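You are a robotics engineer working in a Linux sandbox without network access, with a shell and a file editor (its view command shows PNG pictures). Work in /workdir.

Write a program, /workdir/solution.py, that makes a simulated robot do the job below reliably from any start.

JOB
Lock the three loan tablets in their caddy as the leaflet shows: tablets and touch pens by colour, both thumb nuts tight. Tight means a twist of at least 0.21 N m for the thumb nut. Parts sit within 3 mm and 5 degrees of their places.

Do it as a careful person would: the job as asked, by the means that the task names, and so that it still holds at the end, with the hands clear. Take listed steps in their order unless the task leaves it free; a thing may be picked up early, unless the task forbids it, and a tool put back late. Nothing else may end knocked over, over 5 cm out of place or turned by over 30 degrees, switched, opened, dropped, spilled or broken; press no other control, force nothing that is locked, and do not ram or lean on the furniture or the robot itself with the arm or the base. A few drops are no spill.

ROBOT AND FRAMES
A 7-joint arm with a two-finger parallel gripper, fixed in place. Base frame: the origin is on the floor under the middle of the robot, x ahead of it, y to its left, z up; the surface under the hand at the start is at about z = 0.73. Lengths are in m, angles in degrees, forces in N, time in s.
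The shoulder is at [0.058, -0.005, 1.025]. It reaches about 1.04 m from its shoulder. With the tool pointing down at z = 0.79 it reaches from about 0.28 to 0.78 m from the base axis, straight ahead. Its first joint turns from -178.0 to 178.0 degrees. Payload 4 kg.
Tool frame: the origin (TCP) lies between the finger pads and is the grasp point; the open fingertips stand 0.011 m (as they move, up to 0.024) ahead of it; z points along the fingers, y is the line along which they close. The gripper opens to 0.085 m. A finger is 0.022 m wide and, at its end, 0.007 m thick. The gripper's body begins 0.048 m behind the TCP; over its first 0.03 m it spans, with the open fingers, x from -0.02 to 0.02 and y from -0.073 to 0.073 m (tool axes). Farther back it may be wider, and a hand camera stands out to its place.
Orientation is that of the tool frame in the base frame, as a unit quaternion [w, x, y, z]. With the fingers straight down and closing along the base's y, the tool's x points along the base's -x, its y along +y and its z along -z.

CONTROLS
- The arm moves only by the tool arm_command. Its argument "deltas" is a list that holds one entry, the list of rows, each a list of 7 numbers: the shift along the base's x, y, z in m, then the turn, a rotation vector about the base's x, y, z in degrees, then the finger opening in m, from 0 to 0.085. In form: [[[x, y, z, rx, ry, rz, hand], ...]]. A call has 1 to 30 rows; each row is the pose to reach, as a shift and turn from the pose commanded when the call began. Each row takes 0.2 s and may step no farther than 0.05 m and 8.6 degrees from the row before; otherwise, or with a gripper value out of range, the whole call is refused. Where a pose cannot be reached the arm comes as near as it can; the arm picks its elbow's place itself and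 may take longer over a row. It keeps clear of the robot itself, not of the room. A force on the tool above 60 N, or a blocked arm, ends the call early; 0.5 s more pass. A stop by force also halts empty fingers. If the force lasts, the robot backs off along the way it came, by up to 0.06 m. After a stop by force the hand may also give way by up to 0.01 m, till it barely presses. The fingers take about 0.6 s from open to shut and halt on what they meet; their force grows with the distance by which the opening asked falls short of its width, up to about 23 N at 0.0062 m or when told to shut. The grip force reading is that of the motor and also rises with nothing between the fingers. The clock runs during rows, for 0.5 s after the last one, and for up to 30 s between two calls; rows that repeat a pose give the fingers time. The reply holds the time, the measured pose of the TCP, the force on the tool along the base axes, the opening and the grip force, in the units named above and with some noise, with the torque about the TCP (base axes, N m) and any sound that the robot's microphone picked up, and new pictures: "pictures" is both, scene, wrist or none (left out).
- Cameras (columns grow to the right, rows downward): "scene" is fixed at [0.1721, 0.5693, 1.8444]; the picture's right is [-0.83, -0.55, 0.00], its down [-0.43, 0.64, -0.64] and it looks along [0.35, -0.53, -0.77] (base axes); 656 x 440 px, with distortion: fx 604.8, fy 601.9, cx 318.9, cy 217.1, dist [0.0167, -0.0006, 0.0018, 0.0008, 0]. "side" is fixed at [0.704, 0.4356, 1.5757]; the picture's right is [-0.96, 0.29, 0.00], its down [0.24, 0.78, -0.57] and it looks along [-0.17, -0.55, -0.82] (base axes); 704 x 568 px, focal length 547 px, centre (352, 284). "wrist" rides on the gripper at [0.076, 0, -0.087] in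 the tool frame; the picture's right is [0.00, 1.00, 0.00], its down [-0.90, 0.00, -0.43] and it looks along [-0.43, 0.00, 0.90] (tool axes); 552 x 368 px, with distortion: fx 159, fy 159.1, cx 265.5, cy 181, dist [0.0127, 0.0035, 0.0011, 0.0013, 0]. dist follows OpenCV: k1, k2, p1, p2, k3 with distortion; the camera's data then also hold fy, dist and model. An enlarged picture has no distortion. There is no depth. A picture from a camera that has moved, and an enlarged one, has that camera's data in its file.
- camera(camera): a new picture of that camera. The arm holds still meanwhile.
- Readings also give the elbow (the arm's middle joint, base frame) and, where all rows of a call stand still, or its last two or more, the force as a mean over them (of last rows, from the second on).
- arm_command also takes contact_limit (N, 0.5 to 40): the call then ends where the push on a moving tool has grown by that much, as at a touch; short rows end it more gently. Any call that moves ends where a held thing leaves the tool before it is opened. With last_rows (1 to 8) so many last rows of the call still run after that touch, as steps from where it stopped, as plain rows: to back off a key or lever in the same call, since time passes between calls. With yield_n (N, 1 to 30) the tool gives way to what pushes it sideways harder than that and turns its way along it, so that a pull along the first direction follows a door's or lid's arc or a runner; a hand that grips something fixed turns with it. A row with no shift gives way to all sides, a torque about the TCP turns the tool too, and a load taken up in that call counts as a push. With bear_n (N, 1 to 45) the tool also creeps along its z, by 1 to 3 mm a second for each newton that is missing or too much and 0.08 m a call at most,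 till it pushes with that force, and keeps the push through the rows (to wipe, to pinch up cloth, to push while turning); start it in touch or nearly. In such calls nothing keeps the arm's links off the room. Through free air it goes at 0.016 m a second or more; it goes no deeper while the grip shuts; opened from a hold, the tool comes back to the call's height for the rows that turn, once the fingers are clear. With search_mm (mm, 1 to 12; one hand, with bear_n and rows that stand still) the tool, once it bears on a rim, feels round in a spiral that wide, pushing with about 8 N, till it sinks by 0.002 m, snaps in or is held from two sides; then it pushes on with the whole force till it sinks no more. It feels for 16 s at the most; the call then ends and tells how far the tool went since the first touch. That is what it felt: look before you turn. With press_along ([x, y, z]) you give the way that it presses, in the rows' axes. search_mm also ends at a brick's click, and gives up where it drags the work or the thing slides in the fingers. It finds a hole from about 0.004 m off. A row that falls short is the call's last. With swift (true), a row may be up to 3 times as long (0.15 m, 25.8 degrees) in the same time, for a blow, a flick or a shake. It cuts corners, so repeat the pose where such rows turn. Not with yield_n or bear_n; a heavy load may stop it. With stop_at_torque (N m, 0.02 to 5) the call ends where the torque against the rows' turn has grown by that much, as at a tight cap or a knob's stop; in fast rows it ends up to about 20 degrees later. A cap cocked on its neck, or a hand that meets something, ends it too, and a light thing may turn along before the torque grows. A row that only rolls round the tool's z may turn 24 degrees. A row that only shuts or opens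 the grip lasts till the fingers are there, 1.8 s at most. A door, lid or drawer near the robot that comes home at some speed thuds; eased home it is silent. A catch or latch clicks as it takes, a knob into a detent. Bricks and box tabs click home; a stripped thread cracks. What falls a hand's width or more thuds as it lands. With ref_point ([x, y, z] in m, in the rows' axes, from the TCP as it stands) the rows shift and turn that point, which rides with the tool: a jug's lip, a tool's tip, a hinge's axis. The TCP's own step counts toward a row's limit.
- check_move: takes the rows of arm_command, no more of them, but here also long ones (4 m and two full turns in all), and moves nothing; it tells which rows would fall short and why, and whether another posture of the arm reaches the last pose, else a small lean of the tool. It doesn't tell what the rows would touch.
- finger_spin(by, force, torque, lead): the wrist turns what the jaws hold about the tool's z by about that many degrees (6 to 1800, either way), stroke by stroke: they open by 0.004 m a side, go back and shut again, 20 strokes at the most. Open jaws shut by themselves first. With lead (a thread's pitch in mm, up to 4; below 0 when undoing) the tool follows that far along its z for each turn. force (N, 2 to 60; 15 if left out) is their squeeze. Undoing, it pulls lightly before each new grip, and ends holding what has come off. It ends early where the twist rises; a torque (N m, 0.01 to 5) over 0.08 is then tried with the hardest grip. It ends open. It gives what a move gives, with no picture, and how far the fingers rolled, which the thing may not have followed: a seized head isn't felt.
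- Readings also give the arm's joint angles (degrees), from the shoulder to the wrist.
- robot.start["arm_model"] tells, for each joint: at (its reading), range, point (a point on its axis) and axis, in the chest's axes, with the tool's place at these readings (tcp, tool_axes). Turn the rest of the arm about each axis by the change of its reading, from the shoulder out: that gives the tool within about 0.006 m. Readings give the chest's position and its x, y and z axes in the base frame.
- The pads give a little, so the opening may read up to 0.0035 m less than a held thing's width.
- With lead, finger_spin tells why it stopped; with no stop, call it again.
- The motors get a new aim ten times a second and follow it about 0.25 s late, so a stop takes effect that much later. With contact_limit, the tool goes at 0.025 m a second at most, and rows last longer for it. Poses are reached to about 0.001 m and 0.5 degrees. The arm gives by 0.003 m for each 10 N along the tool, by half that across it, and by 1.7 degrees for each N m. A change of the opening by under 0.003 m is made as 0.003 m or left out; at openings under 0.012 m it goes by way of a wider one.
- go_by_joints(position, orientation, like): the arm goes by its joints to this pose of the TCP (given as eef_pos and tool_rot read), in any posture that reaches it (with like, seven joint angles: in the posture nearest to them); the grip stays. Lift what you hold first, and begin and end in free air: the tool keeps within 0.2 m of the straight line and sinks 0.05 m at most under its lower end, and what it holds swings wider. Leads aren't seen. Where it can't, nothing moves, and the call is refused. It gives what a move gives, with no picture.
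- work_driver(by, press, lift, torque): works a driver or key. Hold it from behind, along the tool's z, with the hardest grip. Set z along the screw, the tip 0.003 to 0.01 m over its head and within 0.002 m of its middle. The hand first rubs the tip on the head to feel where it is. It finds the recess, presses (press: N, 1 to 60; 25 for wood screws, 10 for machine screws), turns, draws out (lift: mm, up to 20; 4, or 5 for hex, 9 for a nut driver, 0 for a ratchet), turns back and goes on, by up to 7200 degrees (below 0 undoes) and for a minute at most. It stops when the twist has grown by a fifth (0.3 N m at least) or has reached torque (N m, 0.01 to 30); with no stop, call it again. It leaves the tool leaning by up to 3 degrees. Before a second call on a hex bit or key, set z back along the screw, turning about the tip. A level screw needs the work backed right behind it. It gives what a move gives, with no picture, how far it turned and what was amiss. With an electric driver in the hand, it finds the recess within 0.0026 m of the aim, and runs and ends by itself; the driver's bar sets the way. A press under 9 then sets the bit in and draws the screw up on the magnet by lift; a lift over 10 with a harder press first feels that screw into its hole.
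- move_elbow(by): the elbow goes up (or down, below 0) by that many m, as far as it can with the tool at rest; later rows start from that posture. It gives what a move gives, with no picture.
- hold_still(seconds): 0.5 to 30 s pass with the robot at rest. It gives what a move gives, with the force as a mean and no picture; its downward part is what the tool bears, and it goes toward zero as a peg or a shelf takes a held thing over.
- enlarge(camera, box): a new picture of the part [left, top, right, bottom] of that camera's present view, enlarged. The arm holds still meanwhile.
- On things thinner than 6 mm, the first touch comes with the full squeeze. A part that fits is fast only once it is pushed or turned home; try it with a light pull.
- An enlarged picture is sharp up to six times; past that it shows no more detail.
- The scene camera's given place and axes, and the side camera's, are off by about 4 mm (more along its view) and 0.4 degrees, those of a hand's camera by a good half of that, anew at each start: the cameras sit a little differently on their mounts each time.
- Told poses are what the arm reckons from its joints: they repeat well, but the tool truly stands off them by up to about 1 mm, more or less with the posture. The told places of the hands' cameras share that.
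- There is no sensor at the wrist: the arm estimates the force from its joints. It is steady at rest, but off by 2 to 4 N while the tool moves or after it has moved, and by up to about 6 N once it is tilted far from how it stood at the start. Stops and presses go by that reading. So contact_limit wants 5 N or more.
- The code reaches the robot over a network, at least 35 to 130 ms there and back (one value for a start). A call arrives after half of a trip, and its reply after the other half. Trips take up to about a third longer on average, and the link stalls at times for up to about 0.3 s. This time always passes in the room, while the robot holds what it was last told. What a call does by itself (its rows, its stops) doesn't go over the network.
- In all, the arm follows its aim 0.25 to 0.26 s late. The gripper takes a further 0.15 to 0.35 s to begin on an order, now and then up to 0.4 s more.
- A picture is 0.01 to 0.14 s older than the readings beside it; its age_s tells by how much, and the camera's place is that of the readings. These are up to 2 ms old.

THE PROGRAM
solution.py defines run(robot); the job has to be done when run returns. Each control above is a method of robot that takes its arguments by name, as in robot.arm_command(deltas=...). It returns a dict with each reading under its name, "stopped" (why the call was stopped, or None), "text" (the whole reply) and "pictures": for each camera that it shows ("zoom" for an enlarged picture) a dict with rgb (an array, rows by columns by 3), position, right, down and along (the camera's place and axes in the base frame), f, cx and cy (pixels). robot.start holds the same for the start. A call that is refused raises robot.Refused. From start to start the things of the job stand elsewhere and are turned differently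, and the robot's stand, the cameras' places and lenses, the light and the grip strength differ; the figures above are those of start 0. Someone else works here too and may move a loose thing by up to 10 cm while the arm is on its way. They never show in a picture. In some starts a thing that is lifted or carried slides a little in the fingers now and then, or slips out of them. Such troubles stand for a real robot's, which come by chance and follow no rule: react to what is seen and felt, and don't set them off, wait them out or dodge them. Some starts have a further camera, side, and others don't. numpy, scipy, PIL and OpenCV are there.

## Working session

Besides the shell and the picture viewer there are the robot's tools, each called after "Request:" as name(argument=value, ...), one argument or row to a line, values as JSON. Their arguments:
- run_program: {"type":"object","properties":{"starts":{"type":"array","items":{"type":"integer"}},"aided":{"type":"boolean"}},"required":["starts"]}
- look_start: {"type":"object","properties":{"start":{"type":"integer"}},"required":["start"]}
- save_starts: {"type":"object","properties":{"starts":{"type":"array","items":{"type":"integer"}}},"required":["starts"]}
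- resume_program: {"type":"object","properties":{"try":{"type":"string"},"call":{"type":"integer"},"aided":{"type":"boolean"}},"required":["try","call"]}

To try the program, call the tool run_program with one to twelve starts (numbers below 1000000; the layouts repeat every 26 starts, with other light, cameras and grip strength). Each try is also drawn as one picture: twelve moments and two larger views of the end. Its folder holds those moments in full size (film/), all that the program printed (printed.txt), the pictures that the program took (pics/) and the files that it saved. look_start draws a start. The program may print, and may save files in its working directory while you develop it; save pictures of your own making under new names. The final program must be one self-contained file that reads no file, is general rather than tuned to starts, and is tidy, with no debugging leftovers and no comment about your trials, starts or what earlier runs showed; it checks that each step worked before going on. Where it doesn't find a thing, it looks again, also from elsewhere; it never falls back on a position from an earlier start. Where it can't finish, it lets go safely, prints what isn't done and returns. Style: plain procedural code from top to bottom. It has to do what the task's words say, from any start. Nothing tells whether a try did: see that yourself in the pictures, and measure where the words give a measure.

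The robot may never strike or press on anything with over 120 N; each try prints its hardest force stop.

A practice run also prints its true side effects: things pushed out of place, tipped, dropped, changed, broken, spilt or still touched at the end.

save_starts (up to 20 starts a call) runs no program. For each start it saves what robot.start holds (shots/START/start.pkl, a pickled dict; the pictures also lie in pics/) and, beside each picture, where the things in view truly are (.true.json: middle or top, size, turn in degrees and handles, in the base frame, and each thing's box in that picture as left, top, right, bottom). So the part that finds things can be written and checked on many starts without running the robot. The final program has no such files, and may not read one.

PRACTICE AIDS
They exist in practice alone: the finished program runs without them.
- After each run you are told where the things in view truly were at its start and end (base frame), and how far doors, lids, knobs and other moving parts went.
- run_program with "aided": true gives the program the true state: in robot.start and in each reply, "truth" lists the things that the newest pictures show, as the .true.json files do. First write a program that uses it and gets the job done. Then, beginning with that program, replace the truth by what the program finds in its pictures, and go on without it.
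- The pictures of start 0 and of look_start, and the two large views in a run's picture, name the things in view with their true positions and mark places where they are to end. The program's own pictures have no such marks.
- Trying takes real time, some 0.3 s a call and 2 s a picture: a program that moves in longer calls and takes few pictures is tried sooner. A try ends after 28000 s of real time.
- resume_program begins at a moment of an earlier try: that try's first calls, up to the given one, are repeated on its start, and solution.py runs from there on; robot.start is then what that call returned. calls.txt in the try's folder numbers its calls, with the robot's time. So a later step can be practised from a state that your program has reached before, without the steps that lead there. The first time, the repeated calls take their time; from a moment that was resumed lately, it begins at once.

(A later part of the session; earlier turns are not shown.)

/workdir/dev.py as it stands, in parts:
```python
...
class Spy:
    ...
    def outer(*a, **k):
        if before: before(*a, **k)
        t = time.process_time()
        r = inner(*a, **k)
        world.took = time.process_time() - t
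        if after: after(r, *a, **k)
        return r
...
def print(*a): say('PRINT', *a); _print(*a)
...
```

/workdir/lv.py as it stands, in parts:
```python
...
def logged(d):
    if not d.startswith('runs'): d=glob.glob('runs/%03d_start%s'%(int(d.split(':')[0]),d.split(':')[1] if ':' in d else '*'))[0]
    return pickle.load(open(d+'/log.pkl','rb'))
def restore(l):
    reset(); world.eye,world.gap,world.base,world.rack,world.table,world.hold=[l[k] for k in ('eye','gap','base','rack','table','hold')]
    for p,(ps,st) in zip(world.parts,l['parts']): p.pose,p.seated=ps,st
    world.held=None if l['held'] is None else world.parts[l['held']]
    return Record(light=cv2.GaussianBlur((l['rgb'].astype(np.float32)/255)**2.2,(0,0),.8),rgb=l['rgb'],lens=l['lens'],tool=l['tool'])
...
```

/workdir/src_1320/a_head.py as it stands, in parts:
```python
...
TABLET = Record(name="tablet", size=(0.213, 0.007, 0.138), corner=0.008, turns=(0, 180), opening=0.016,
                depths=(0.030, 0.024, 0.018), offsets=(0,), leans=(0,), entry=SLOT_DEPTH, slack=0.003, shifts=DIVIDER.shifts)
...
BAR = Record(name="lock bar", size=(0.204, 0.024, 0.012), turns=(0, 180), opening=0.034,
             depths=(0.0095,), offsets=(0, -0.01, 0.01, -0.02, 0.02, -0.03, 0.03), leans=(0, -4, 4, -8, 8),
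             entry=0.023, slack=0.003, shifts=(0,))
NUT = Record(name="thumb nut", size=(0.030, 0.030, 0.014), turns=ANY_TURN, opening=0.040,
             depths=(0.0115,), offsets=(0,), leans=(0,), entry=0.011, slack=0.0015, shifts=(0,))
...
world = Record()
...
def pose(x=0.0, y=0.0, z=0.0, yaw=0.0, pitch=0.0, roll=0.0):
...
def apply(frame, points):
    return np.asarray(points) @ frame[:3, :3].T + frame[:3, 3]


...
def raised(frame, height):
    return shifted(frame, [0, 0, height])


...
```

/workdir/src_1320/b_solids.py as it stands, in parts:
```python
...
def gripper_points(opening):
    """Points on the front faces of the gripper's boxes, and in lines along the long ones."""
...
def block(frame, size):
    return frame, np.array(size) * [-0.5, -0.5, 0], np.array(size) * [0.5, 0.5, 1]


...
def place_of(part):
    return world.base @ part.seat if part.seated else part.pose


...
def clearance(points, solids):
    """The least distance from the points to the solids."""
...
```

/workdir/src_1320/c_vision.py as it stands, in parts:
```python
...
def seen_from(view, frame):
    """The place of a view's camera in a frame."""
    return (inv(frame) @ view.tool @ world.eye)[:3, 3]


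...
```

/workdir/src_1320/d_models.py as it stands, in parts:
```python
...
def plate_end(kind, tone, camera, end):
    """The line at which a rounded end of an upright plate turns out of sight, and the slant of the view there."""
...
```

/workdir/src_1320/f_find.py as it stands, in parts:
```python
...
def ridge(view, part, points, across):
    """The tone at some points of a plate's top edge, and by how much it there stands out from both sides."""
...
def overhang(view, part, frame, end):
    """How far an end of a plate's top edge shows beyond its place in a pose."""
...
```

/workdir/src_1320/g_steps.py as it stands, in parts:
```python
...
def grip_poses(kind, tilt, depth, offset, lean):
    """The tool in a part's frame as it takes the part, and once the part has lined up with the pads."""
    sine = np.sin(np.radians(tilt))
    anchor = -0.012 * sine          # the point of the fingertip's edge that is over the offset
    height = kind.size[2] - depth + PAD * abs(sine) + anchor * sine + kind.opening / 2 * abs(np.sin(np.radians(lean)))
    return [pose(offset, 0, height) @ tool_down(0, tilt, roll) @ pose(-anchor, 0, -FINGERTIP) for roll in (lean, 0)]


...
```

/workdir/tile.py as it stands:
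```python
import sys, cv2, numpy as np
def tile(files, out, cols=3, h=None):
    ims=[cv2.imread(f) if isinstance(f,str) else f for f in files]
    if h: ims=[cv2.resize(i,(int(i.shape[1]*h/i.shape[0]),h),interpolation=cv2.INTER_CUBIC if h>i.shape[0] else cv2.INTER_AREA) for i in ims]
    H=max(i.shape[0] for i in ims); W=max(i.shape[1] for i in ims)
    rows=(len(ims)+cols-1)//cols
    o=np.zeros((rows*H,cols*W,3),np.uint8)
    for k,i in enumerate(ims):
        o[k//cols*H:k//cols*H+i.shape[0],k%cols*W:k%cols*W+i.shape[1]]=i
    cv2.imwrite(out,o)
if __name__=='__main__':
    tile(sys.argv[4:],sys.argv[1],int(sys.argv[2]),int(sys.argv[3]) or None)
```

```bash
cd /workdir && cat lv.py; awk '$1>=1500' runs/067_start283/dev.txt | grep -v "back to\|turned to" | cut -c1-260 | head -60
```

```text
"""lv.py RUN view[,view..] [cols] [height] [nofit]: shows logged views with their best fit"""
from off import *
def logged(d):
    if not d.startswith('runs'): d=glob.glob('runs/%03d_start%s'%(int(d.split(':')[0]),d.split(':')[1] if ':' in d else '*'))[0]
    return pickle.load(open(d+'/log.pkl','rb'))
def restore(l):
    reset(); world.eye,world.gap,world.base,world.rack,world.table,world.hold=[l[k] for k in ('eye','gap','base','rack','table','hold')]
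    for p,(ps,st) in zip(world.parts,l['parts']): p.pose,p.seated=ps,st
    world.held=None if l['held'] is None else world.parts[l['held']]
    return Record(light=cv2.GaussianBlur((l['rgb'].astype(np.float32)/255)**2.2,(0,0),.8),rgb=l['rgb'],lens=l['lens'],tool=l['tool'])
def show(l,n,fits=True):
    v=restore(l); im=cv2.resize(v.rgb[:,:,::-1],None,fx=2,fy=2,interpolation=cv2.INTER_CUBIC)
    if fits and l['fits']:
        s,o,f,e=l['fits'][0]; draw(v,o,f,col=(255,128,0),im=im)
        if e is not None:
            for q,m in zip(*e): cv2.circle(im,(int((2*q[0]+.5)*8),int((2*q[1]+.5)*8)),8,(0,255,0) if abs(m)<.0005 else (0,0,255),-1,cv2.LINE_AA,3)
    cv2.putText(im,'%s %s %s'%(n,l['tag'],'%.2f'%l['fits'][0][0] if l['fits'] else ''),(5,30),0,1,(0,255,255),2)
    return im
if __name__=='__main__':
    ims=[]
    for spec in sys.argv[1].split('+'):
        r,ns=spec.split('/'); L=logged(r)
        for n in ns.split(','):
            for k in (range(int(n.split('-')[0]),int(n.split('-')[1])+1) if '-' in n else [int(n)]): ims.append(show(L[k],k,len(sys.argv)<5))
    tile(ims,'pics/t.png',int(sys.argv[2]) if len(sys.argv)>2 else 3,int(sys.argv[3]) if len(sys.argv)>3 else 400)
1501.5   SLIP False
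1506.6    #562 arm_command ['stopped in row 19: the torque grew by the amount asked; the commanded pose is now the measured one']
1518.1    #566 arm_command ['stopped in row 5: the torque grew by the amount asked; the commanded pose is now the measured one']
1518.1    before release 
1522.7    after release 
1526.9    v110 base [ 0.1 -0.5 -0.   0.1] 0.96
1526.9    v111 thumb nut [ 0.4 -0.1  0.  -0. ] 0.94 
1526.9 INSTALL thumb nut None [ 0. 88.] call 572
1533.7    v112 thumb nut [-0.2 -0.1  0.   0. ] 1.00 
1533.7   grip (-8, 0.0115, 0, 0) 15 15 ease 4.0
1539.6    v113 thumb nut [0.4 0.6 0.  0. ] 1.00 
1545.5   taken gap 0.03 hold [-0.1  0.  -0.5] F 32.8 call 580
1547.2    #581 arm_command ['stopped in row 7: the held thing left the tool; the commanded pose is now the measured one']
1547.2 PRINT thumb nut: it did not come up flat between the fingers (stopped in row 7: the held thing left the tool; the commanded pose is now the measured one)
1566.0    v114 thumb nut [ 0.2 -0.9  0.   0. ] 1.00 
1576.5    MOVE FAILED the arm fell short of its pose off [37.5  1.4 -6.6] [ 1.8 -4.8 -9.8] q [14.0, -24.9, -0.7, 136.8, -0.1, 73.0, 1.3] wanted [np.float64(25.601266264002945), np.float64(-26.63055709689877), 0.0, np.float64(136.92108691834125), np.float64(4.1
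1576.5    v115 stray thumb nut [-296.9 -105.2    7.3] axis [ 0.9 -0.4 57.3] 0.82 0.82 
1576.5   grip (-8, 0.0115, 0, 0) 15 15 ease 4.0
1581.8    MOVE FAILED the arm fell short of its pose off [ 9.9  0.8 -1.9] [ 0.6 -1.4 -2.6] q [12.3, 7.5, -0.6, 120.5, -0.2, 58.6, -0.4] wanted [np.float64(13.96806735496621), np.float64(7.151785290396916), 0.0, np.float64(120.78442486849227), np.float64(0.1657
1581.8 PRINT thumb nut: the arm fell short of its pose
1595.4    v118 thumb nut [0.  0.1 0.  0. ] 1.00 
1606.7    MOVE FAILED the arm fell short of its pose off [28.6  1.8 -5. ] [ 1.3 -4.  -7.7] q [35.0, -26.2, 8.7, 137.0, 3.3, 74.9, -10.5] wanted [np.float64(25.552193405860816), np.float64(-26.61600800515592), 0.0, np.float64(136.91584459627404), np.float64(4.8
1606.7    v119 stray thumb nut [-297.3 -105.1    7.2] axis [ 0.1 -0.3 57.3] 0.81 0.81 
1606.7   grip (-8, 0.0115, 0, 0) 345 15 ease 4.0
1611.8    MOVE FAILED the arm fell short of its pose off [ 6.4  0.6 -1.2] [-0.3 -1.  -1.8] q [25.3, 6.4, 17.5, 121.9, -5.7, 58.4, -21.4] wanted [np.float64(9.650347813308663), np.float64(6.5079018500463235), 0.0, np.float64(121.55840637826401), np.float64(-3.8
1611.8 PRINT thumb nut: the arm fell short of its pose
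1623.9    v122 thumb nut [0.4 0.1 0.  0. ] 1.00 
1635.3    MOVE FAILED the arm fell short of its pose off [27.5  2.4 -4.9] [ 1.5 -3.7 -7.1] q [35.3, -26.4, 9.0, 137.1, 3.2, 74.9, -9.8] wanted [np.float64(25.619762949961096), np.float64(-26.61010152254657), 0.0, np.float64(136.9137151891401), np.float64(4.805
1635.3    v123 stray thumb nut [-296.9 -105.1    7.2] axis [ 1.4 -0.5 57.3] 0.84 0.84 
1635.3   grip (-8, 0.0115, 0, 0) 45 15 ease 4.0
1640.5    MOVE FAILED the arm fell short of its pose off [ 6.6  0.4 -1. ] [ 0.9 -0.6 -2. ] q [34.7, 6.6, 19.9, 121.8, 1.0, 58.2, 27.6] wanted [np.float64(18.31019982460404), np.float64(6.464067822980965), 0.0, np.float64(121.61066121898125), np.float64(4.17560
1640.5 PRINT thumb nut: the arm fell short of its pose
1652.7    v126 thumb nut [-0.3 -0.   0.   0. ] 1.00 
1664.0    MOVE FAILED the arm fell short of its pose off [28.2  2.  -5.3] [ 1.4 -3.6 -7.2] q [35.6, -26.3, 9.3, 137.1, 3.3, 74.9, -10.1] wanted [np.float64(25.608816177310214), np.float64(-26.660351800915763), 0.0, np.float64(136.93180956680942), np.float64(5.
1664.0    v127 stray thumb nut [-297.  -105.2    7.2] axis [ 1.1 -0.5 57.3] 0.84 0.84 
1664.0   grip (-8, 0.0115, 0, 0) 315 15 ease 3.9
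1669.8    MOVE FAILED the arm fell short of its pose off [ 7.6  0.8 -1. ] [-0.8 -0.9 -1.9] q [21.6, 4.8, 16.3, 123.8, -8.2, 56.0, -47.4] wanted [np.float64(5.999422675685634), np.float64(4.7486357770877845), 0.0, np.float64(123.61166459400498), np.float64(-7.4
1669.8 PRINT thumb nut: the arm fell short of its pose
1684.0    v130 thumb nut [ 0.  -0.1  0.   0. ] 1.00 
1695.4    MOVE FAILED the arm fell short of its pose off [27.7  1.8 -5.2] [ 1.3 -3.6 -7.4] q [34.2, -26.1, 8.4, 137.1, 3.1, 74.9, -9.7] wanted [np.float64(25.53866412482624), np.float64(-26.636744096219644), 0.0, np.float64(136.92331495591154), np.float64(4.46
1695.4    v131 stray thumb nut [-296.9 -105.1    7. ] axis [ 1.  -0.7 57.3] 0.82 0.82 
1695.4   grip (-8, 0.0115, 0, 0) 75 15 ease 3.9
1700.9    MOVE FAILED the arm fell short of its pose off [ 7.   0.4 -0.9] [ 1.1 -0.2 -1.7] q [38.8, 4.9, 20.3, 123.7, 4.7, 55.9, 52.0] wanted [np.float64(21.846413016989498), np.float64(4.578920485170741), 0.0, np.float64(123.80494523490795), np.float64(7.6602
1700.9 PRINT thumb nut: the arm fell short of its pose
1714.0    v134 thumb nut [-0.3  0.2  0.   0. ] 1.00 
1724.5    MOVE FAILED the arm fell short of its pose off [37.8  1.2 -6.8] [ 1.9 -4.7 -9.9] q [14.0, -24.7, -0.4, 136.8, -0.1, 73.0, 1.4] wanted [np.float64(25.682362261710843), np.float64(-26.63466633711724), 0.0, np.float64(136.92256680536318), np.float64(5.2
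1724.5    v135 stray thumb nut [-297.1 -105.2    7.2] axis [ 1.  -0.8 57.3] 0.81 0.81 
1724.5   grip (8, 0.0115, 0, 0) 255 15 ease 3.1
1733.0    MOVE FAILED the arm fell short of its pose off [ 9.4  0.  -1.4] [-1.4 -0.4 -2.6] q [-4.6, 8.1, -29.9, 121.6, 13.4, 58.0, -140.7] wanted [np.float64(21.83964424673844), np.float64(4.55214003806887), 0.0, np.float64(123.83536672564571), np.float64(7.66
1733.0 PRINT thumb nut: the arm fell short of its pose
1751.7    v138 thumb nut [0.  0.1 0.  0. ] 1.00 
1762.2    MOVE FAILED the arm fell short of its pose off [37.4  0.9 -6.9] [ 1.6 -4.8 -9.7] q [14.0, -24.8, -0.7, 136.8, -0.1, 73.0, 1.2] wanted [np.float64(25.59363908791004), np.float64(-26.629879711783758), 0.0, np.float64(136.92084293547612), np.float64(4.0
1762.2    v139 stray thumb nut [-297.5 -104.9    6.6] axis [ 4.2 -2.4 57.1] 0.81 0.81 
1762.2   grip (8, 0.0115, 0, 0) 135 15 ease 3.1
1770.2    MOVE FAILED the arm fell short of its pose off [ 9.7  1.2 -1.7] [ 0.2  1.3 -2.2] q [30.1, 6.7, 27.6, 122.5, -11.1, 58.5, 136.6] wanted [np.float64(6.060640739321146), np.float64(4.695798713227035), 0.0, np.float64(123.67192910001863), np.float64(-7.4
1770.2 PRINT thumb nut: the arm fell short of its pose
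1788.5    v142 thumb nut [ 0.5 -0.1  0.   0. ] 1.00 
1798.9    MOVE FAILED the arm fell short of its pose off [37.4  1.4 -6.4] [ 1.8 -4.5 -9.7] q [11.0, -24.7, -2.0, 136.7, -0.7, 73.1, 3.3] wanted [np.float64(25.59564000478154), np.float64(-26.613602849154148), 0.0, np.float64(136.9149775712834), np.float64(3.82
1798.9    v143 stray thumb nut [-296.9 -105.1    7.1] axis [ 1.  -0.3 57.3] 0.81 0.81 
1798.9   grip (8, 0.0115, 0, 0) 225 15 ease 3.0
```

```bash
cd /workdir && awk '$1>=500 && $1<=577' runs/067_start275/dev.txt | cut -c1-170 | head -40; python3 lv.py 67:278/88,89,107,109,112 3 420
```

```text
 504.3    v44 spot stray [([-34, -310, 113], 0.08), ([-112, -387, 35], 0.08), ([-72, -298, 132], 0.07)] cpu 7.3
 526.6    v48 spot stray [([-93, -418, 15], 0.07), ([-52, -315, 141], 0.07), ([-57, -439, 2], 0.07)] cpu 7.1
 551.0    v52 spot stray [([-66, -358, 113], 0.19), ([-66, -356, 113], 0.18), ([-68, -358, 113], 0.18)] cpu 12.4
 576.5    v56 stray tablet [ -63.7 -358.9  112.8] axis [ 29.8 -11.7 -47.5] 0.14 0.09 
```

View /workdir/pics/t.png

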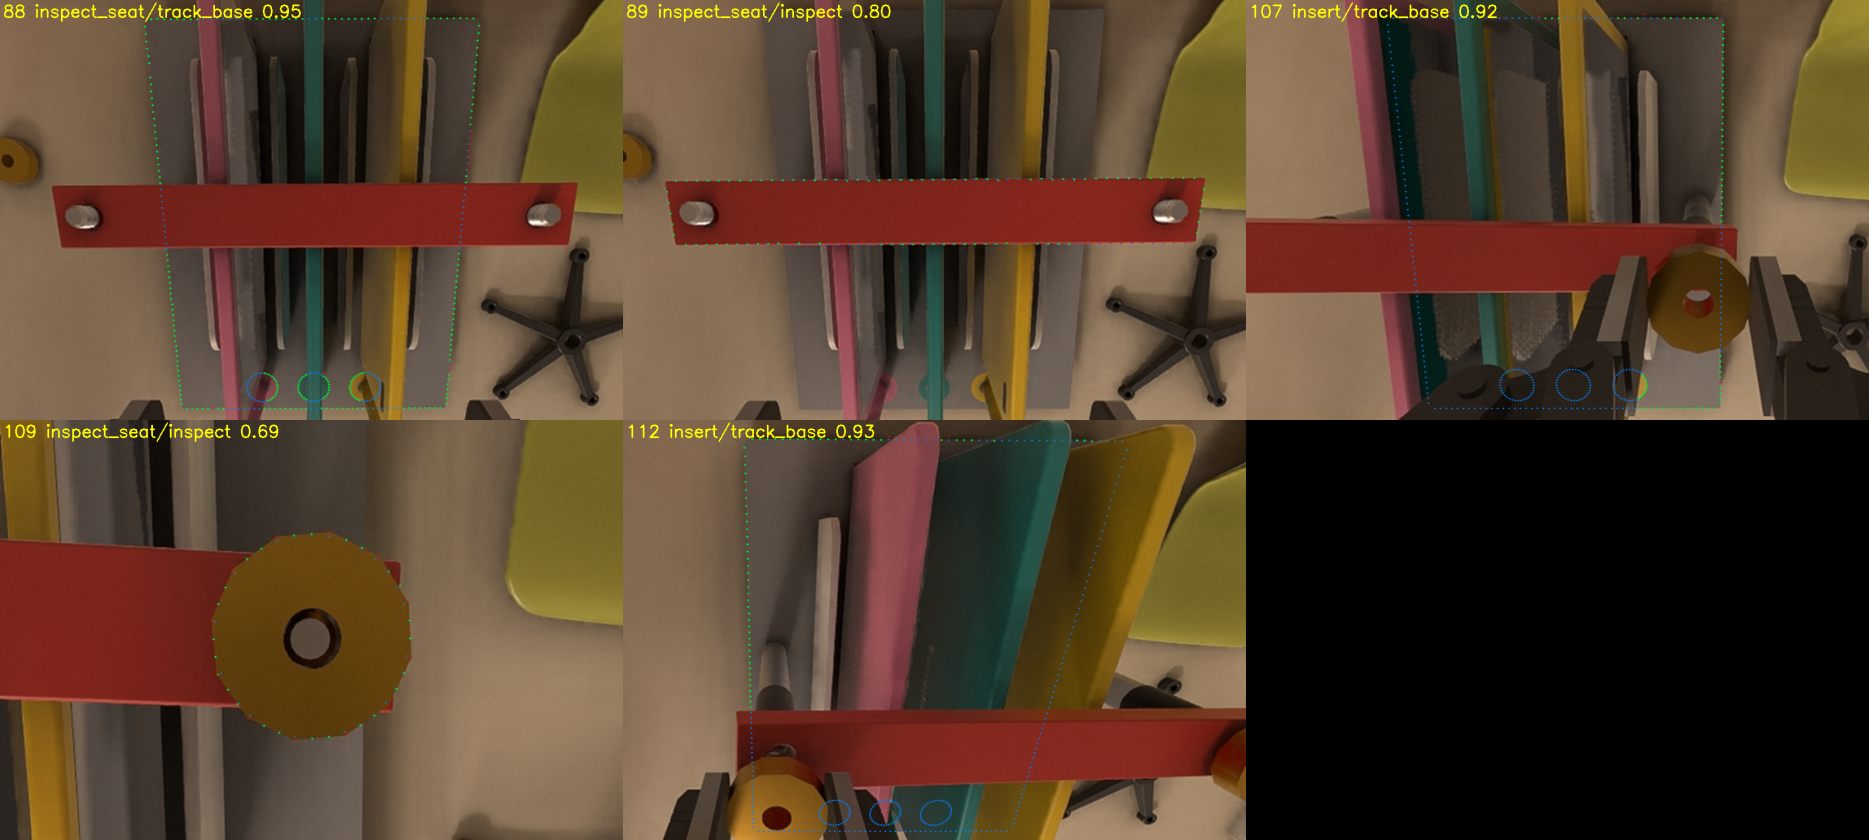

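```bash
cd /workdir && awk '$1>=1116 && $1<=1450' runs/067_start278/dev.txt | cut -c1-150 | grep -v "^.*arm_command" | head -90; awk '$1>=380 && $1<=500' runs/067_start275/dev.txt | cut -c1-170 | head -50
```

```text
1116.8    lowered, left 0.2 [-0.1  0.2] F [0.4, 0.7, 1.0] call 459
1116.8   stroke [10, -80]
1121.4    turned to -80 h 6.7 - 0.39 [-0.4, 1.3, 2.5] 0.0299  q [-67, 63, 27, 26, -13, 81, -42]
1127.9    back to 10 [0.  0.3 6. ] [0.3, -0.2, 1.6]  q [-83, 65, 0, 22, -13, 84, 53] [0.1001, -0.3788, 1.203]
1134.5    turned to -80 h 6.4 - 0.39 [-0.1, -1.3, 4.6] 0.0299  q [-67, 63, 26, 28, -13, 80, -42]
1141.0    back to 10 [-0.4  0.   6.1] [-2.0, 0.3, 1.2]  q [-83, 65, 0, 21, -13, 84, 53] [0.1001, -0.3791, 1.203]
1147.5    turned to -80 h 6.1 - 0.39 [1.5, 2.6, 2.0] 0.0299  q [-68, 63, 26, 27, -12, 80, -42]
1154.0    back to 10 [-0.  -0.4  5.8] [-1.0, 0.5, 1.2]  q [-83, 65, 0, 22, -12, 84, 53] [0.1001, -0.3782, 1.2048]
1163.3    turned to -80 h 5.8 - 0.39 [1.4, 1.2, 1.8] 0.0299  q [-68, 63, 26, 27, -12, 80, -42]
1169.8    back to 10 [-0.2  0.2  4.9] [0.6, -0.8, 3.2]  q [-83, 65, -1, 22, -12, 83, 53] [0.0989, -0.3779, 1.206]
1176.4    turned to -80 h 5.5 - 0.39 [0.3, -0.1, 2.3] 0.0299  q [-68, 63, 25, 27, -12, 80, -42]
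1182.9    back to 10 [0.2 0.  4.8] [0.1, -0.1, 2.6]  q [-83, 64, -1, 23, -12, 83, 53] [0.0981, -0.3771, 1.2072]
1189.9    turned to -80 h 5.2 - 0.39 [0.1, -0.6, 0.0] 0.0299  q [-68, 63, 25, 27, -12, 80, -42]
1196.4    back to 10 [-0.2 -0.3  4.4] [-0.4, -1.1, 1.3]  q [-83, 64, -1, 23, -12, 83, 53] [0.0981, -0.3782, 1.2059]
1205.3    turned to -80 h 4.8 - 0.39 [0.7, -1.3, 1.8] 0.0299  q [-68, 63, 25, 27, -11, 80, -43]
1211.8    back to 10 [-0.  -0.6  4.1] [1.0, -1.9, 2.1]  q [-84, 65, -2, 23, -12, 83, 53] [0.098, -0.3781, 1.206]
1219.2    turned to -80 h 4.5 - 0.39 [-1.4, -1.5, 2.3] 0.0299  q [-68, 63, 25, 28, -11, 80, -42]
1225.7    back to 10 [-0.1 -0.2  4.4] [0.4, 0.5, 1.3]  q [-84, 65, -2, 22, -12, 84, 53] [0.0979, -0.3802, 1.2031]
1232.6    turned to -80 h 4.2 - 0.39 [0.5, 1.7, 1.6] 0.0299  q [-68, 63, 24, 28, -11, 79, -42]
1239.1    back to 10 [-0.2  0.1  3.5] [-0.5, -2.9, 3.4]  q [-84, 64, -2, 23, -11, 82, 53] [0.0981, -0.3771, 1.207]
1245.6    turned to -80 h 3.9 - 0.39 [1.6, -0.5, 2.7] 0.0299  q [-68, 63, 24, 28, -11, 79, -42]
1252.2    back to 10 [-0.3 -0.4  3.3] [-0.6, -1.0, 2.8]  q [-84, 65, -2, 23, -11, 83, 53] [0.098, -0.3781, 1.2051]
1259.3    turned to -80 h 3.6 - 0.39 [0.5, -2.0, 1.4] 0.0299  q [-68, 63, 24, 28, -11, 79, -42]
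1265.6    back to 10 [-0.1 -0.2  3.4] [0.3, -0.5, 1.3]  q [-84, 65, -2, 23, -11, 83, 53] [0.0972, -0.3781, 1.2059]
1272.9    turned to -80 h 3.3 - 0.39 [0.8, -0.6, 1.5] 0.0299  q [-68, 63, 24, 28, -11, 79, -43]
1279.4    back to 10 [-0.2 -0.   3.3] [0.6, -2.8, 1.8]  q [-84, 65, -2, 22, -11, 83, 53] [0.097, -0.379, 1.2042]
1286.7    turned to -80 h 3.0 - 0.39 [-1.1, 1.0, 2.2] 0.0299  q [-68, 62, 24, 29, -11, 79, -43]
1293.2    back to 10 [ 0.3 -0.3  3.1] [-2.4, -1.9, 1.1]  q [-84, 64, -2, 23, -11, 82, 53] [0.0968, -0.3779, 1.2071]
1300.0    turned to -80 h 2.7 - 0.39 [-1.2, -0.7, 1.1] 0.0299  q [-68, 63, 24, 28, -11, 80, -42]
1306.5    back to 10 [0.1 0.2 2.8] [0.1, -0.4, 1.4]  q [-84, 64, -2, 23, -11, 82, 53] [0.097, -0.378, 1.2071]
1313.2    turned to -80 h 2.3 - 0.39 [1.0, 1.3, 1.1] 0.0299  q [-68, 63, 24, 28, -10, 80, -43]
1319.7    back to 10 [-0.2  0.3  1.9] [1.4, -1.0, 3.5]  q [-84, 64, -2, 24, -11, 82, 52] [0.0969, -0.377, 1.208]
1326.2    turned to -80 h 2.0 - 0.39 [1.4, -1.0, -0.9] 0.0299  q [-68, 63, 24, 28, -11, 79, -42]
1332.8    back to 10 [-0.1 -0.1  1.9] [-0.9, 0.5, 2.9]  q [-84, 64, -2, 24, -11, 82, 53] [0.0969, -0.3771, 1.2071]
1339.3    turned to -80 h 1.7 - 0.39 [2.2, 0.9, 0.6] 0.0299  q [-68, 63, 24, 28, -11, 80, -43]
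1345.8    back to 10 [-0.1 -0.2  1.7] [-0.6, -1.9, 2.6]  q [-84, 64, -2, 23, -11, 82, 53] [0.0968, -0.378, 1.2059]
1352.3    turned to -80 h 1.4 - 0.39 [1.6, -0.8, 3.4] 0.0299  q [-68, 63, 24, 28, -10, 80, -42]
1358.7    back to 10 [-0.1 -0.2  1. ] [0.3, -2.4, 2.1]  q [-84, 64, -2, 24, -11, 82, 53] [0.0959, -0.3781, 1.2069]
1366.0    turned to -80 h 1.1 - 0.39 [1.3, 0.2, 1.6] 0.0296  q [-68, 63, 24, 29, -10, 78, -42]
1372.7    back to 10 [ 0.1 -0.1  0.8] [-0.3, 0.4, 2.1]  q [-84, 64, -3, 24, -10, 82, 53] [0.0971, -0.3779, 1.2069]
1379.6    turned to -80 h 0.8 - 0.39 [-0.4, 0.2, 2.3] 0.0296  q [-68, 63, 24, 28, -11, 79, -43]
1386.2    back to 10 [-0.   0.1  0.3] [0.2, 1.2, 0.6]  q [-84, 65, -2, 24, -10, 82, 53] [0.097, -0.3779, 1.2061]
1394.1    turned to -80 h 0.5 - 0.39 [-1.3, -0.7, 2.1] 0.0296  q [-67, 63, 24, 29, -10, 78, -43]
1400.6    back to 10 [ 0.  -0.   0.7] [-1.7, -0.8, 0.2]  q [-84, 64, -3, 24, -11, 82, 53] [0.096, -0.3769, 1.208]
1407.1    turned to -80 h 0.2 - 0.39 [-0.3, -0.6, 2.5] 0.0296  q [-68, 63, 24, 28, -10, 79, -43]
1413.7    back to 10 [-0.2 -0.4  0.6] [-0.6, -2.3, 2.2]  q [-84, 65, -2, 23, -10, 82, 53] [0.097, -0.379, 1.2051]
1422.2    turned to -80 h 0.0 - 0.39 [-0.8, 0.8, 0.8] 0.0296  q [-68, 63, 24, 29, -10, 78, -42]
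1428.7    back to 10 [-0.1  0.5 -0.4] [-0.1, 0.2, 0.2]  q [-84, 64, -3, 24, -10, 82, 52] [0.0969, -0.377, 1.2069]
1431.8    turned to 4 h 0.0 - 0.0 [0.0, -0.9, 0.1] 0.0287  q [-83, 62, -2, 28, -10, 78, 47]
1433.2    turned to -2 h 0.0 - 0.0 [-0.8, 2.0, 1.9] 0.0296  q [-82, 61, 0, 32, -10, 75, 42]
1434.5    turned to -8 h 0.0 - 0.0 [0.4, 0.0, 3.9] 0.0299  q [-81, 59, 1, 35, -10, 72, 36]
1435.9    turned to -14 h 0.0 - 0.0 [-0.9, -0.5, 3.0] 0.0299  q [-80, 58, 3, 38, -11, 70, 29]
1437.2    turned to -20 h 0.0 - 0.0 [-0.3, -0.3, 2.2] 0.0296  q [-79, 57, 5, 39, -10, 69, 23]
1438.6    turned to -26 h 0.0 - 0.0 [-0.4, -1.5, 0.9] 0.0287  q [-77, 57, 7, 41, -10, 67, 17]
1439.9    turned to -32 h 0.0 - 0.0 [0.8, 0.0, 1.5] 0.0296  q [-76, 56, 9, 42, -10, 66, 10]
1439.9   SLIP True
1442.3    turned to -62 h 0.0 - 0.39 [0.0, -0.2, 0.6] 0.0296  q [-69, 58, 19, 38, -10, 70, -22]
1442.3    before release 
1446.8    after release 
 387.0   taken gap 0.0072 hold [ 0.1  0.  -0.3] F 27.3 call 151
 402.2    v36 base [-0.   0.   0.5  0. ] 0.96
 402.2    held  q [-42.8, 55.1, 16.3, 45.3, -19.2, 75.2, 46.5]
 407.0    lowered, left -0.3 [-0.2  0.6] F [0.7, 0.4, -2.2] call 158
 413.6    wiggled, left -0.3 True [-0.9, 0.2, -4.2]
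 420.7    lowered, left 0.7 [-0.2  0.2] F [0.2, -0.2, 0.0] call 161
 420.7   slot_in None left 0.7
 420.7    before release 
 426.2    after release 
 428.1    v37 base [ 0.  -0.4 -0.1 -0. ] 0.97
 428.1    v38 tablet [-0.   0.5  0.   0.1] 0.90 
 428.1 INSTALL tablet yellow [  0. -40.] call 167
 433.4    v39 tablet [ 0.  -0.1  0.  -0.1] 0.94 
 433.4   grip (16, 0.03, 0, 0) 0 0 ease 3.8
 437.2    v40 tablet [ 0.  -0.3  0.   0. ] 0.98 
 444.8   taken gap 0.0072 hold [-0.1  0.  -0.3] F 27.7 call 175
 460.6    v41 base [ 0.  -0.7 -0.7  0.2] 0.82
 460.6    held  q [-49.0, 54.1, 12.8, 48.6, -23.8, 68.0, 53.7]
 465.4    lowered, left -0.3 [ 0.4 -0.2] F [-1.2, -0.6, -4.1] call 182
 472.0    wiggled, left 0.0 True [-1.0, 0.1, -2.8]
 479.2    lowered, left 0.3 [-0.3  0.6] F [-0.5, -0.7, -2.2] call 185
 479.2   slot_in None left 0.3
 479.2    before release 
 484.6    after release 
 486.4    v42 base [-0.2  0.9  0.1 -0.2] 0.89
 486.4    v43 tablet [ 0.  -0.1  0.   0.1] 0.92 
 486.4    v43 tablet [ 0.  -0.2  0.   0.1] 0.92 
 486.4    v43 tablet [ 0.  -3.2  0.   0.1] 0.93 
 486.4    v43 tablet [-0.   2.8  0.   0.1] 0.91 
 486.4    v43 tablet [-0.1  1.7  0.   4.3] 0.10 
 486.4    v43 tablet [-0.   6.8  0.   0.1] 0.92 
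```

```bash
cd /workdir && python3 lv.py 67:278/93,95,101,106,107,108 3 420 nofit
```

```text
(no output)
```

View /workdir/pics/t.png

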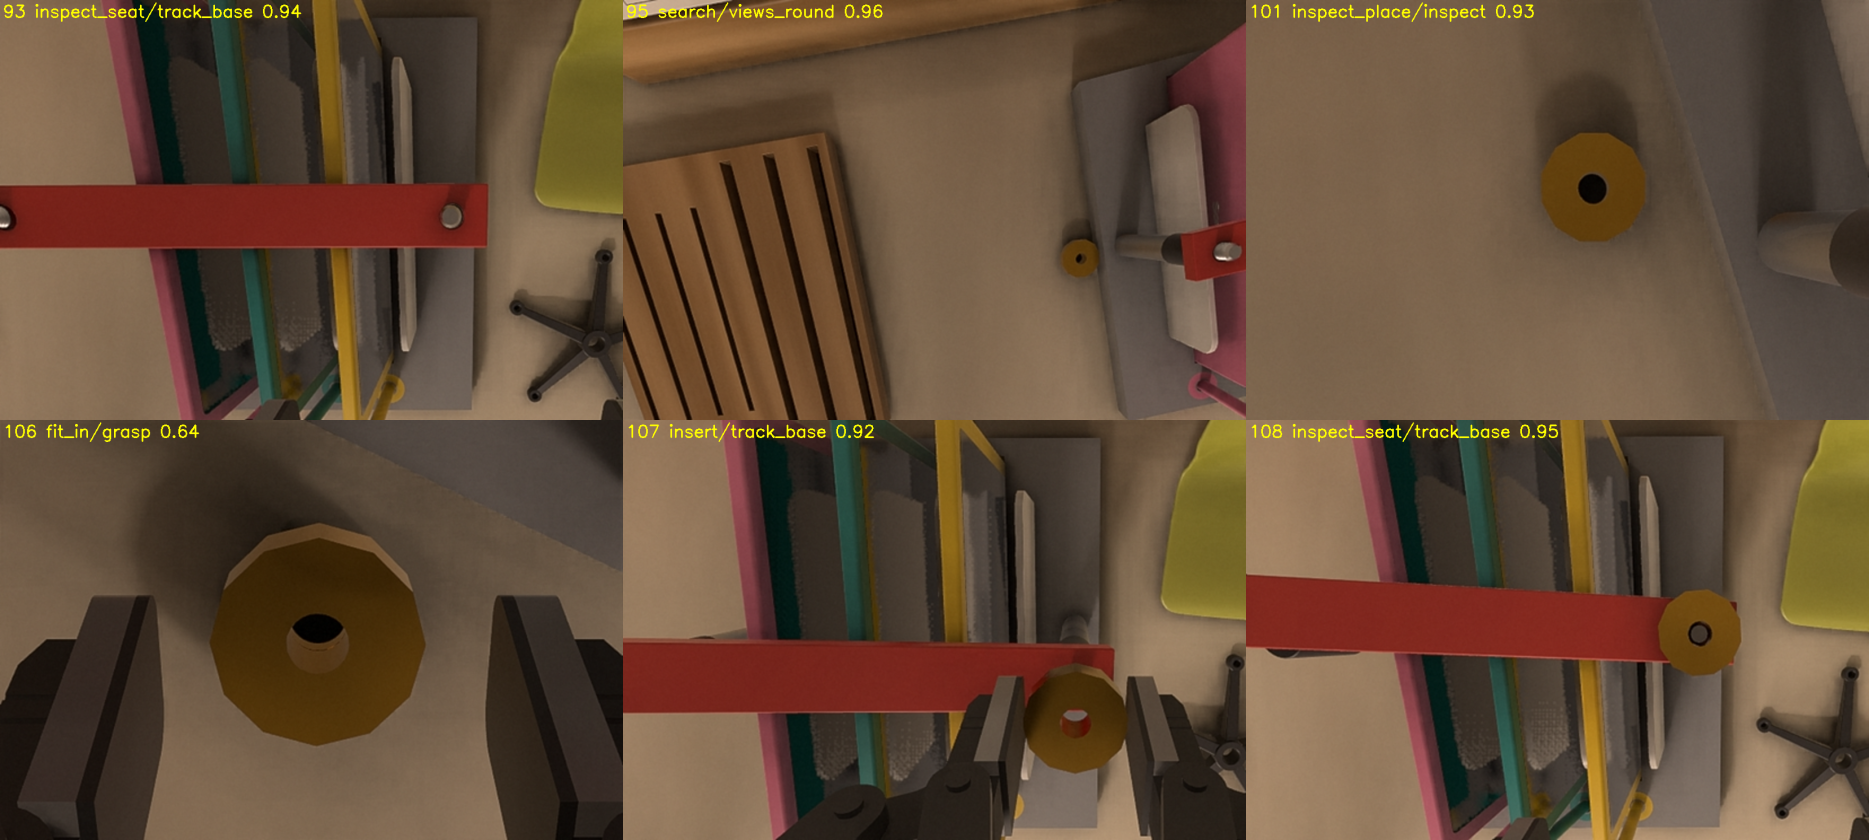

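```bash
cd /workdir && cat off.py | head -40; cat > t30.py <<'EOF'
from lv import *
L=logged('67:278')
l=L[106]; restore(l)
part=world.parts[13]; bar=world.parts[12]
taking,hold=grip_poses(NUT,16,0.0115,0,0)
tool=part.pose@pose(yaw=255)@taking
B=[block(place_of(bar),BAR.size)]
for h in np.arange(0,0.2,0.01):
    P=apply(raised(tool,h),gripper_points(0.04))
    d=[clearance(p[None],B) for p in P]; i=np.argmin(d)
    print('%.0f'%(h*1000),'%.1f'%(1000*d[i]),(gripper_points(0.04)[i]*1000).round())
EOF
export OMP_NUM_THREADS=1 OPENBLAS_NUM_THREADS=1; python3 t30.py; awk '$1>=1077 && $1<=1105' runs/067_start278/dev.txt | cut -c1-220; grep "MOVE FAILED" runs/067_start283/dev.txt | sed 's/np.float64//g' | sed 's/wanted.*F \[/F [/' | head -4
```

```text
import pickle,glob,sys,time
exec(''.join(open(f).read() for f in sorted(glob.glob('/workdir/src/[a-z]_*.py'))))
from tile import tile
np.set_printoptions(precision=2,suppress=True,linewidth=200)
def dif(a,b):
    d=inv(b)@a; return np.r_[d[:3,3]*1000,np.degrees(np.arctan2(d[1,0],d[0,0]))]
def truth_frames(T):
    g=lambda n:[t for t in T if t['name']==n]
    b=g('caddy base')[0]; tb=pose(*b['centre'][:2],.756,b['yaw']+90)@pose(.014)
    tabs=g('loan tablet'); tr=pose(*np.mean([t['centre'] for t in tabs],0)[:2],.73,(tabs[0]['yaw']+180)%180-90)
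    return g,tb,tr
def reset():
    world.eye=CAMERA_MOUNT.copy(); world.table=TABLE; world.rack=world.base=world.held=world.hold=None; world.parts=list_parts(); world.tried=[]; world.gap=world.opening=WIDE
def load(d):
    L=pickle.load(open(d+'/log.pkl','rb')); T=L[0]['truth']; reset()
    w=L[0]['pics']['wrist']; world.camera_bias=(told_camera(w)@inv(CAMERA_MOUNT))[:3,3]-L[0]['r']['eef_pos']
    V={}
    for l in L[1:]:
        v=as_view(l['pic']); v.rgb=l['pic']['rgb']; V.setdefault(l['tag'],[]).append(v)
    return (V,*truth_frames(T))
def draw(v,outline,frame,solids=(),k=2,col=(0,255,0),im=None):
    if im is None: im=cv2.resize(v.rgb[:,:,::-1],None,fx=k,fy=k,interpolation=cv2.INTER_CUBIC)
    P=apply(frame,outline[:,:3]); s=in_sight(v,P,solids)
    for q,o in zip(project(v,P),s):
        if abs(q).max()<3000: cv2.circle(im,(int((k*q[0]+(k-1)/2)*8),int((k*q[1]+(k-1)/2)*8)),7,col if o else (0,0,255),-1,cv2.LINE_AA,3)
    return im
0 8.6 [  38.   45. -112.]
10 6.6 [  38.   45. -104.]
20 4.0 [ 38.  45. -88.]
30 1.0 [ 38.  45. -80.]
40 0.6 [ 46.  30. -75.]
50 4.5 [ 46.  30. -75.]
60 8.1 [ 20.  53. -52.]
70 5.5 [ 20.  50. -44.]
80 3.1 [ 20.  52. -32.]
90 1.6 [ 20.  50. -28.]
100 1.9 [ 20.  47. -24.]
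110 4.5 [ 20.  44. -20.]
120 7.0 [12. 33.  4.]
130 7.0 [12. 33.  4.]
140 6.8 [11. 27. 20.]
150 7.5 [11. 27. 20.]
160 14.8 [11. 27. 20.]
170 24.2 [11. 27. 20.]
180 33.8 [ 4. 27. 20.]
190 43.2 [ 4. 27. 20.]
1077.9    v102 stray thumb nut [  33.1 -206.2    7. ] axis [-1.8 -0.3 57.3] 0.85 0.85 
1077.9   grip (16, 0.0115, 0, 0) 255 0 ease 3.9
1085.6    v106 thumb nut [0.3 0.5 0.  0. ] 0.64 
1092.4   taken gap 0.0299 hold [0.9 0.  2.7] F 19.6 call 450
1104.3    v107 base [-0.3  0.1 -0.   0. ] 0.92
1104.3    held  q [-81.7, 61.4, 3.2, 25.0, -13.8, 82.0, 43.0]
 654.2    MOVE FAILED the arm was stopped on its way (stopped in row 9: the held thing left the tool; the commanded pose is now the measured one) off [153.1 113.5   0.4] [ 0.1 -0.4 10.4] q [18.2, 21.1, 38.9, 90.1, -23.8, 60.1, 36.6] F [0.5, 1.7, -0.1] at [ 422.8 -166.6 1028.2]
1576.5    MOVE FAILED the arm fell short of its pose off [37.5  1.4 -6.6] [ 1.8 -4.8 -9.8] q [14.0, -24.9, -0.7, 136.8, -0.1, 73.0, 1.3] F [0.9, -0.5, 1.9] at [107.3  22.7 987.4]
1581.8    MOVE FAILED the arm fell short of its pose off [ 9.9  0.8 -1.9] [ 0.6 -1.4 -2.6] q [12.3, 7.5, -0.6, 120.5, -0.2, 58.6, -0.4] F [-0.4, 0.0, 0.9] at [309.8  61.3 942.8]
1606.7    MOVE FAILED the arm fell short of its pose off [28.6  1.8 -5. ] [ 1.3 -4.  -7.7] q [35.0, -26.2, 8.7, 137.0, 3.3, 74.9, -10.5] F [1.2, 0.9, 0.7] at [107.4  22.7 987.4]
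```

```bash
cd /workdir && cat > t31.py <<'EOF'
from lv import *
L=logged('67:275')
l=L[43]; v=restore(l)
part=world.parts[6]; f=l['fits'][0][2]
length,_,height=TABLET.size
_, contrast = ridge(v, part, apply(f, [(x, 0, height) for x in np.linspace(-0.4, 0.4, 21) * length]), f[:3, 1])
print(contrast, [overhang(v,part,f,e) for e in (-1,1)])
for end in (-1,1):
    shifts = np.arange(-0.02, 0.02, 0.001)
    place = plate_end(part.kind, "light", seen_from(v, f), end)[0][:, :3].mean(0)
    tone, contrast = ridge(v, part, apply(f, place + np.outer(shifts, [end, 0, 0])), f[:3, 1])
    print(tone);print(contrast)
EOF
export OMP_NUM_THREADS=1 OPENBLAS_NUM_THREADS=1; python3 t31.py; python3 lv.py 67:275/43,38 2 600
```

```text
[1.96 2.04 2.28 2.46 2.54 2.59 2.61 2.69 2.74 2.68 2.69 2.64 2.51 2.46 2.43 2.45 2.48 2.34 2.31 1.99 1.88] [np.float64(-0.007249999999999989), np.float64(1.734723475976807e-17)]
[2.   1.99 1.98 1.97 1.98 1.97 1.92 1.89 1.87 1.85 1.82 1.76 1.61 1.37 1.08 0.84 0.71 0.68 0.68 0.59 0.44 0.35 0.32 0.32 0.32 0.32 0.31 0.3  0.29 0.28 0.28 0.29 0.29 0.29 0.29 0.3  0.3  0.29 0.28
 0.3 ]
[ 1.97  1.97  1.97  1.98  1.98  1.92  1.8   1.67  1.6   1.54  1.5   1.44  1.29  1.04  0.75  0.51  0.39  0.37  0.37  0.28  0.13  0.05  0.03  0.02  0.01  0.01  0.01 -0.01 -0.03 -0.03 -0.03 -0.03 -0.02
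 -0.01 -0.01 -0.01 -0.01 -0.   -0.02 -0.  ]
[2.25 2.29 2.26 2.26 2.35 2.3  2.3  2.35 2.31 2.29 2.32 2.29 2.25 2.27 2.28 2.3  2.21 2.19 2.22 2.27 1.83 1.07 0.56 0.46 0.44 0.47 0.44 0.4  0.4  0.41 0.44 0.46 0.44 0.43 0.45 0.48 0.   0.   0.
 0.  ]
[ 1.84  1.9   1.85  1.84  1.94  1.91  1.9   1.94  1.89  1.89  1.92  1.89  1.85  1.87  1.88  1.88  1.78  1.76  1.79  1.84  1.42  0.65  0.14  0.02  0.01  0.05  0.   -0.03 -0.04 -0.02  0.02  0.04  0.02
 -0.01  0.02  0.09  0.    0.    0.    0.  ]
```

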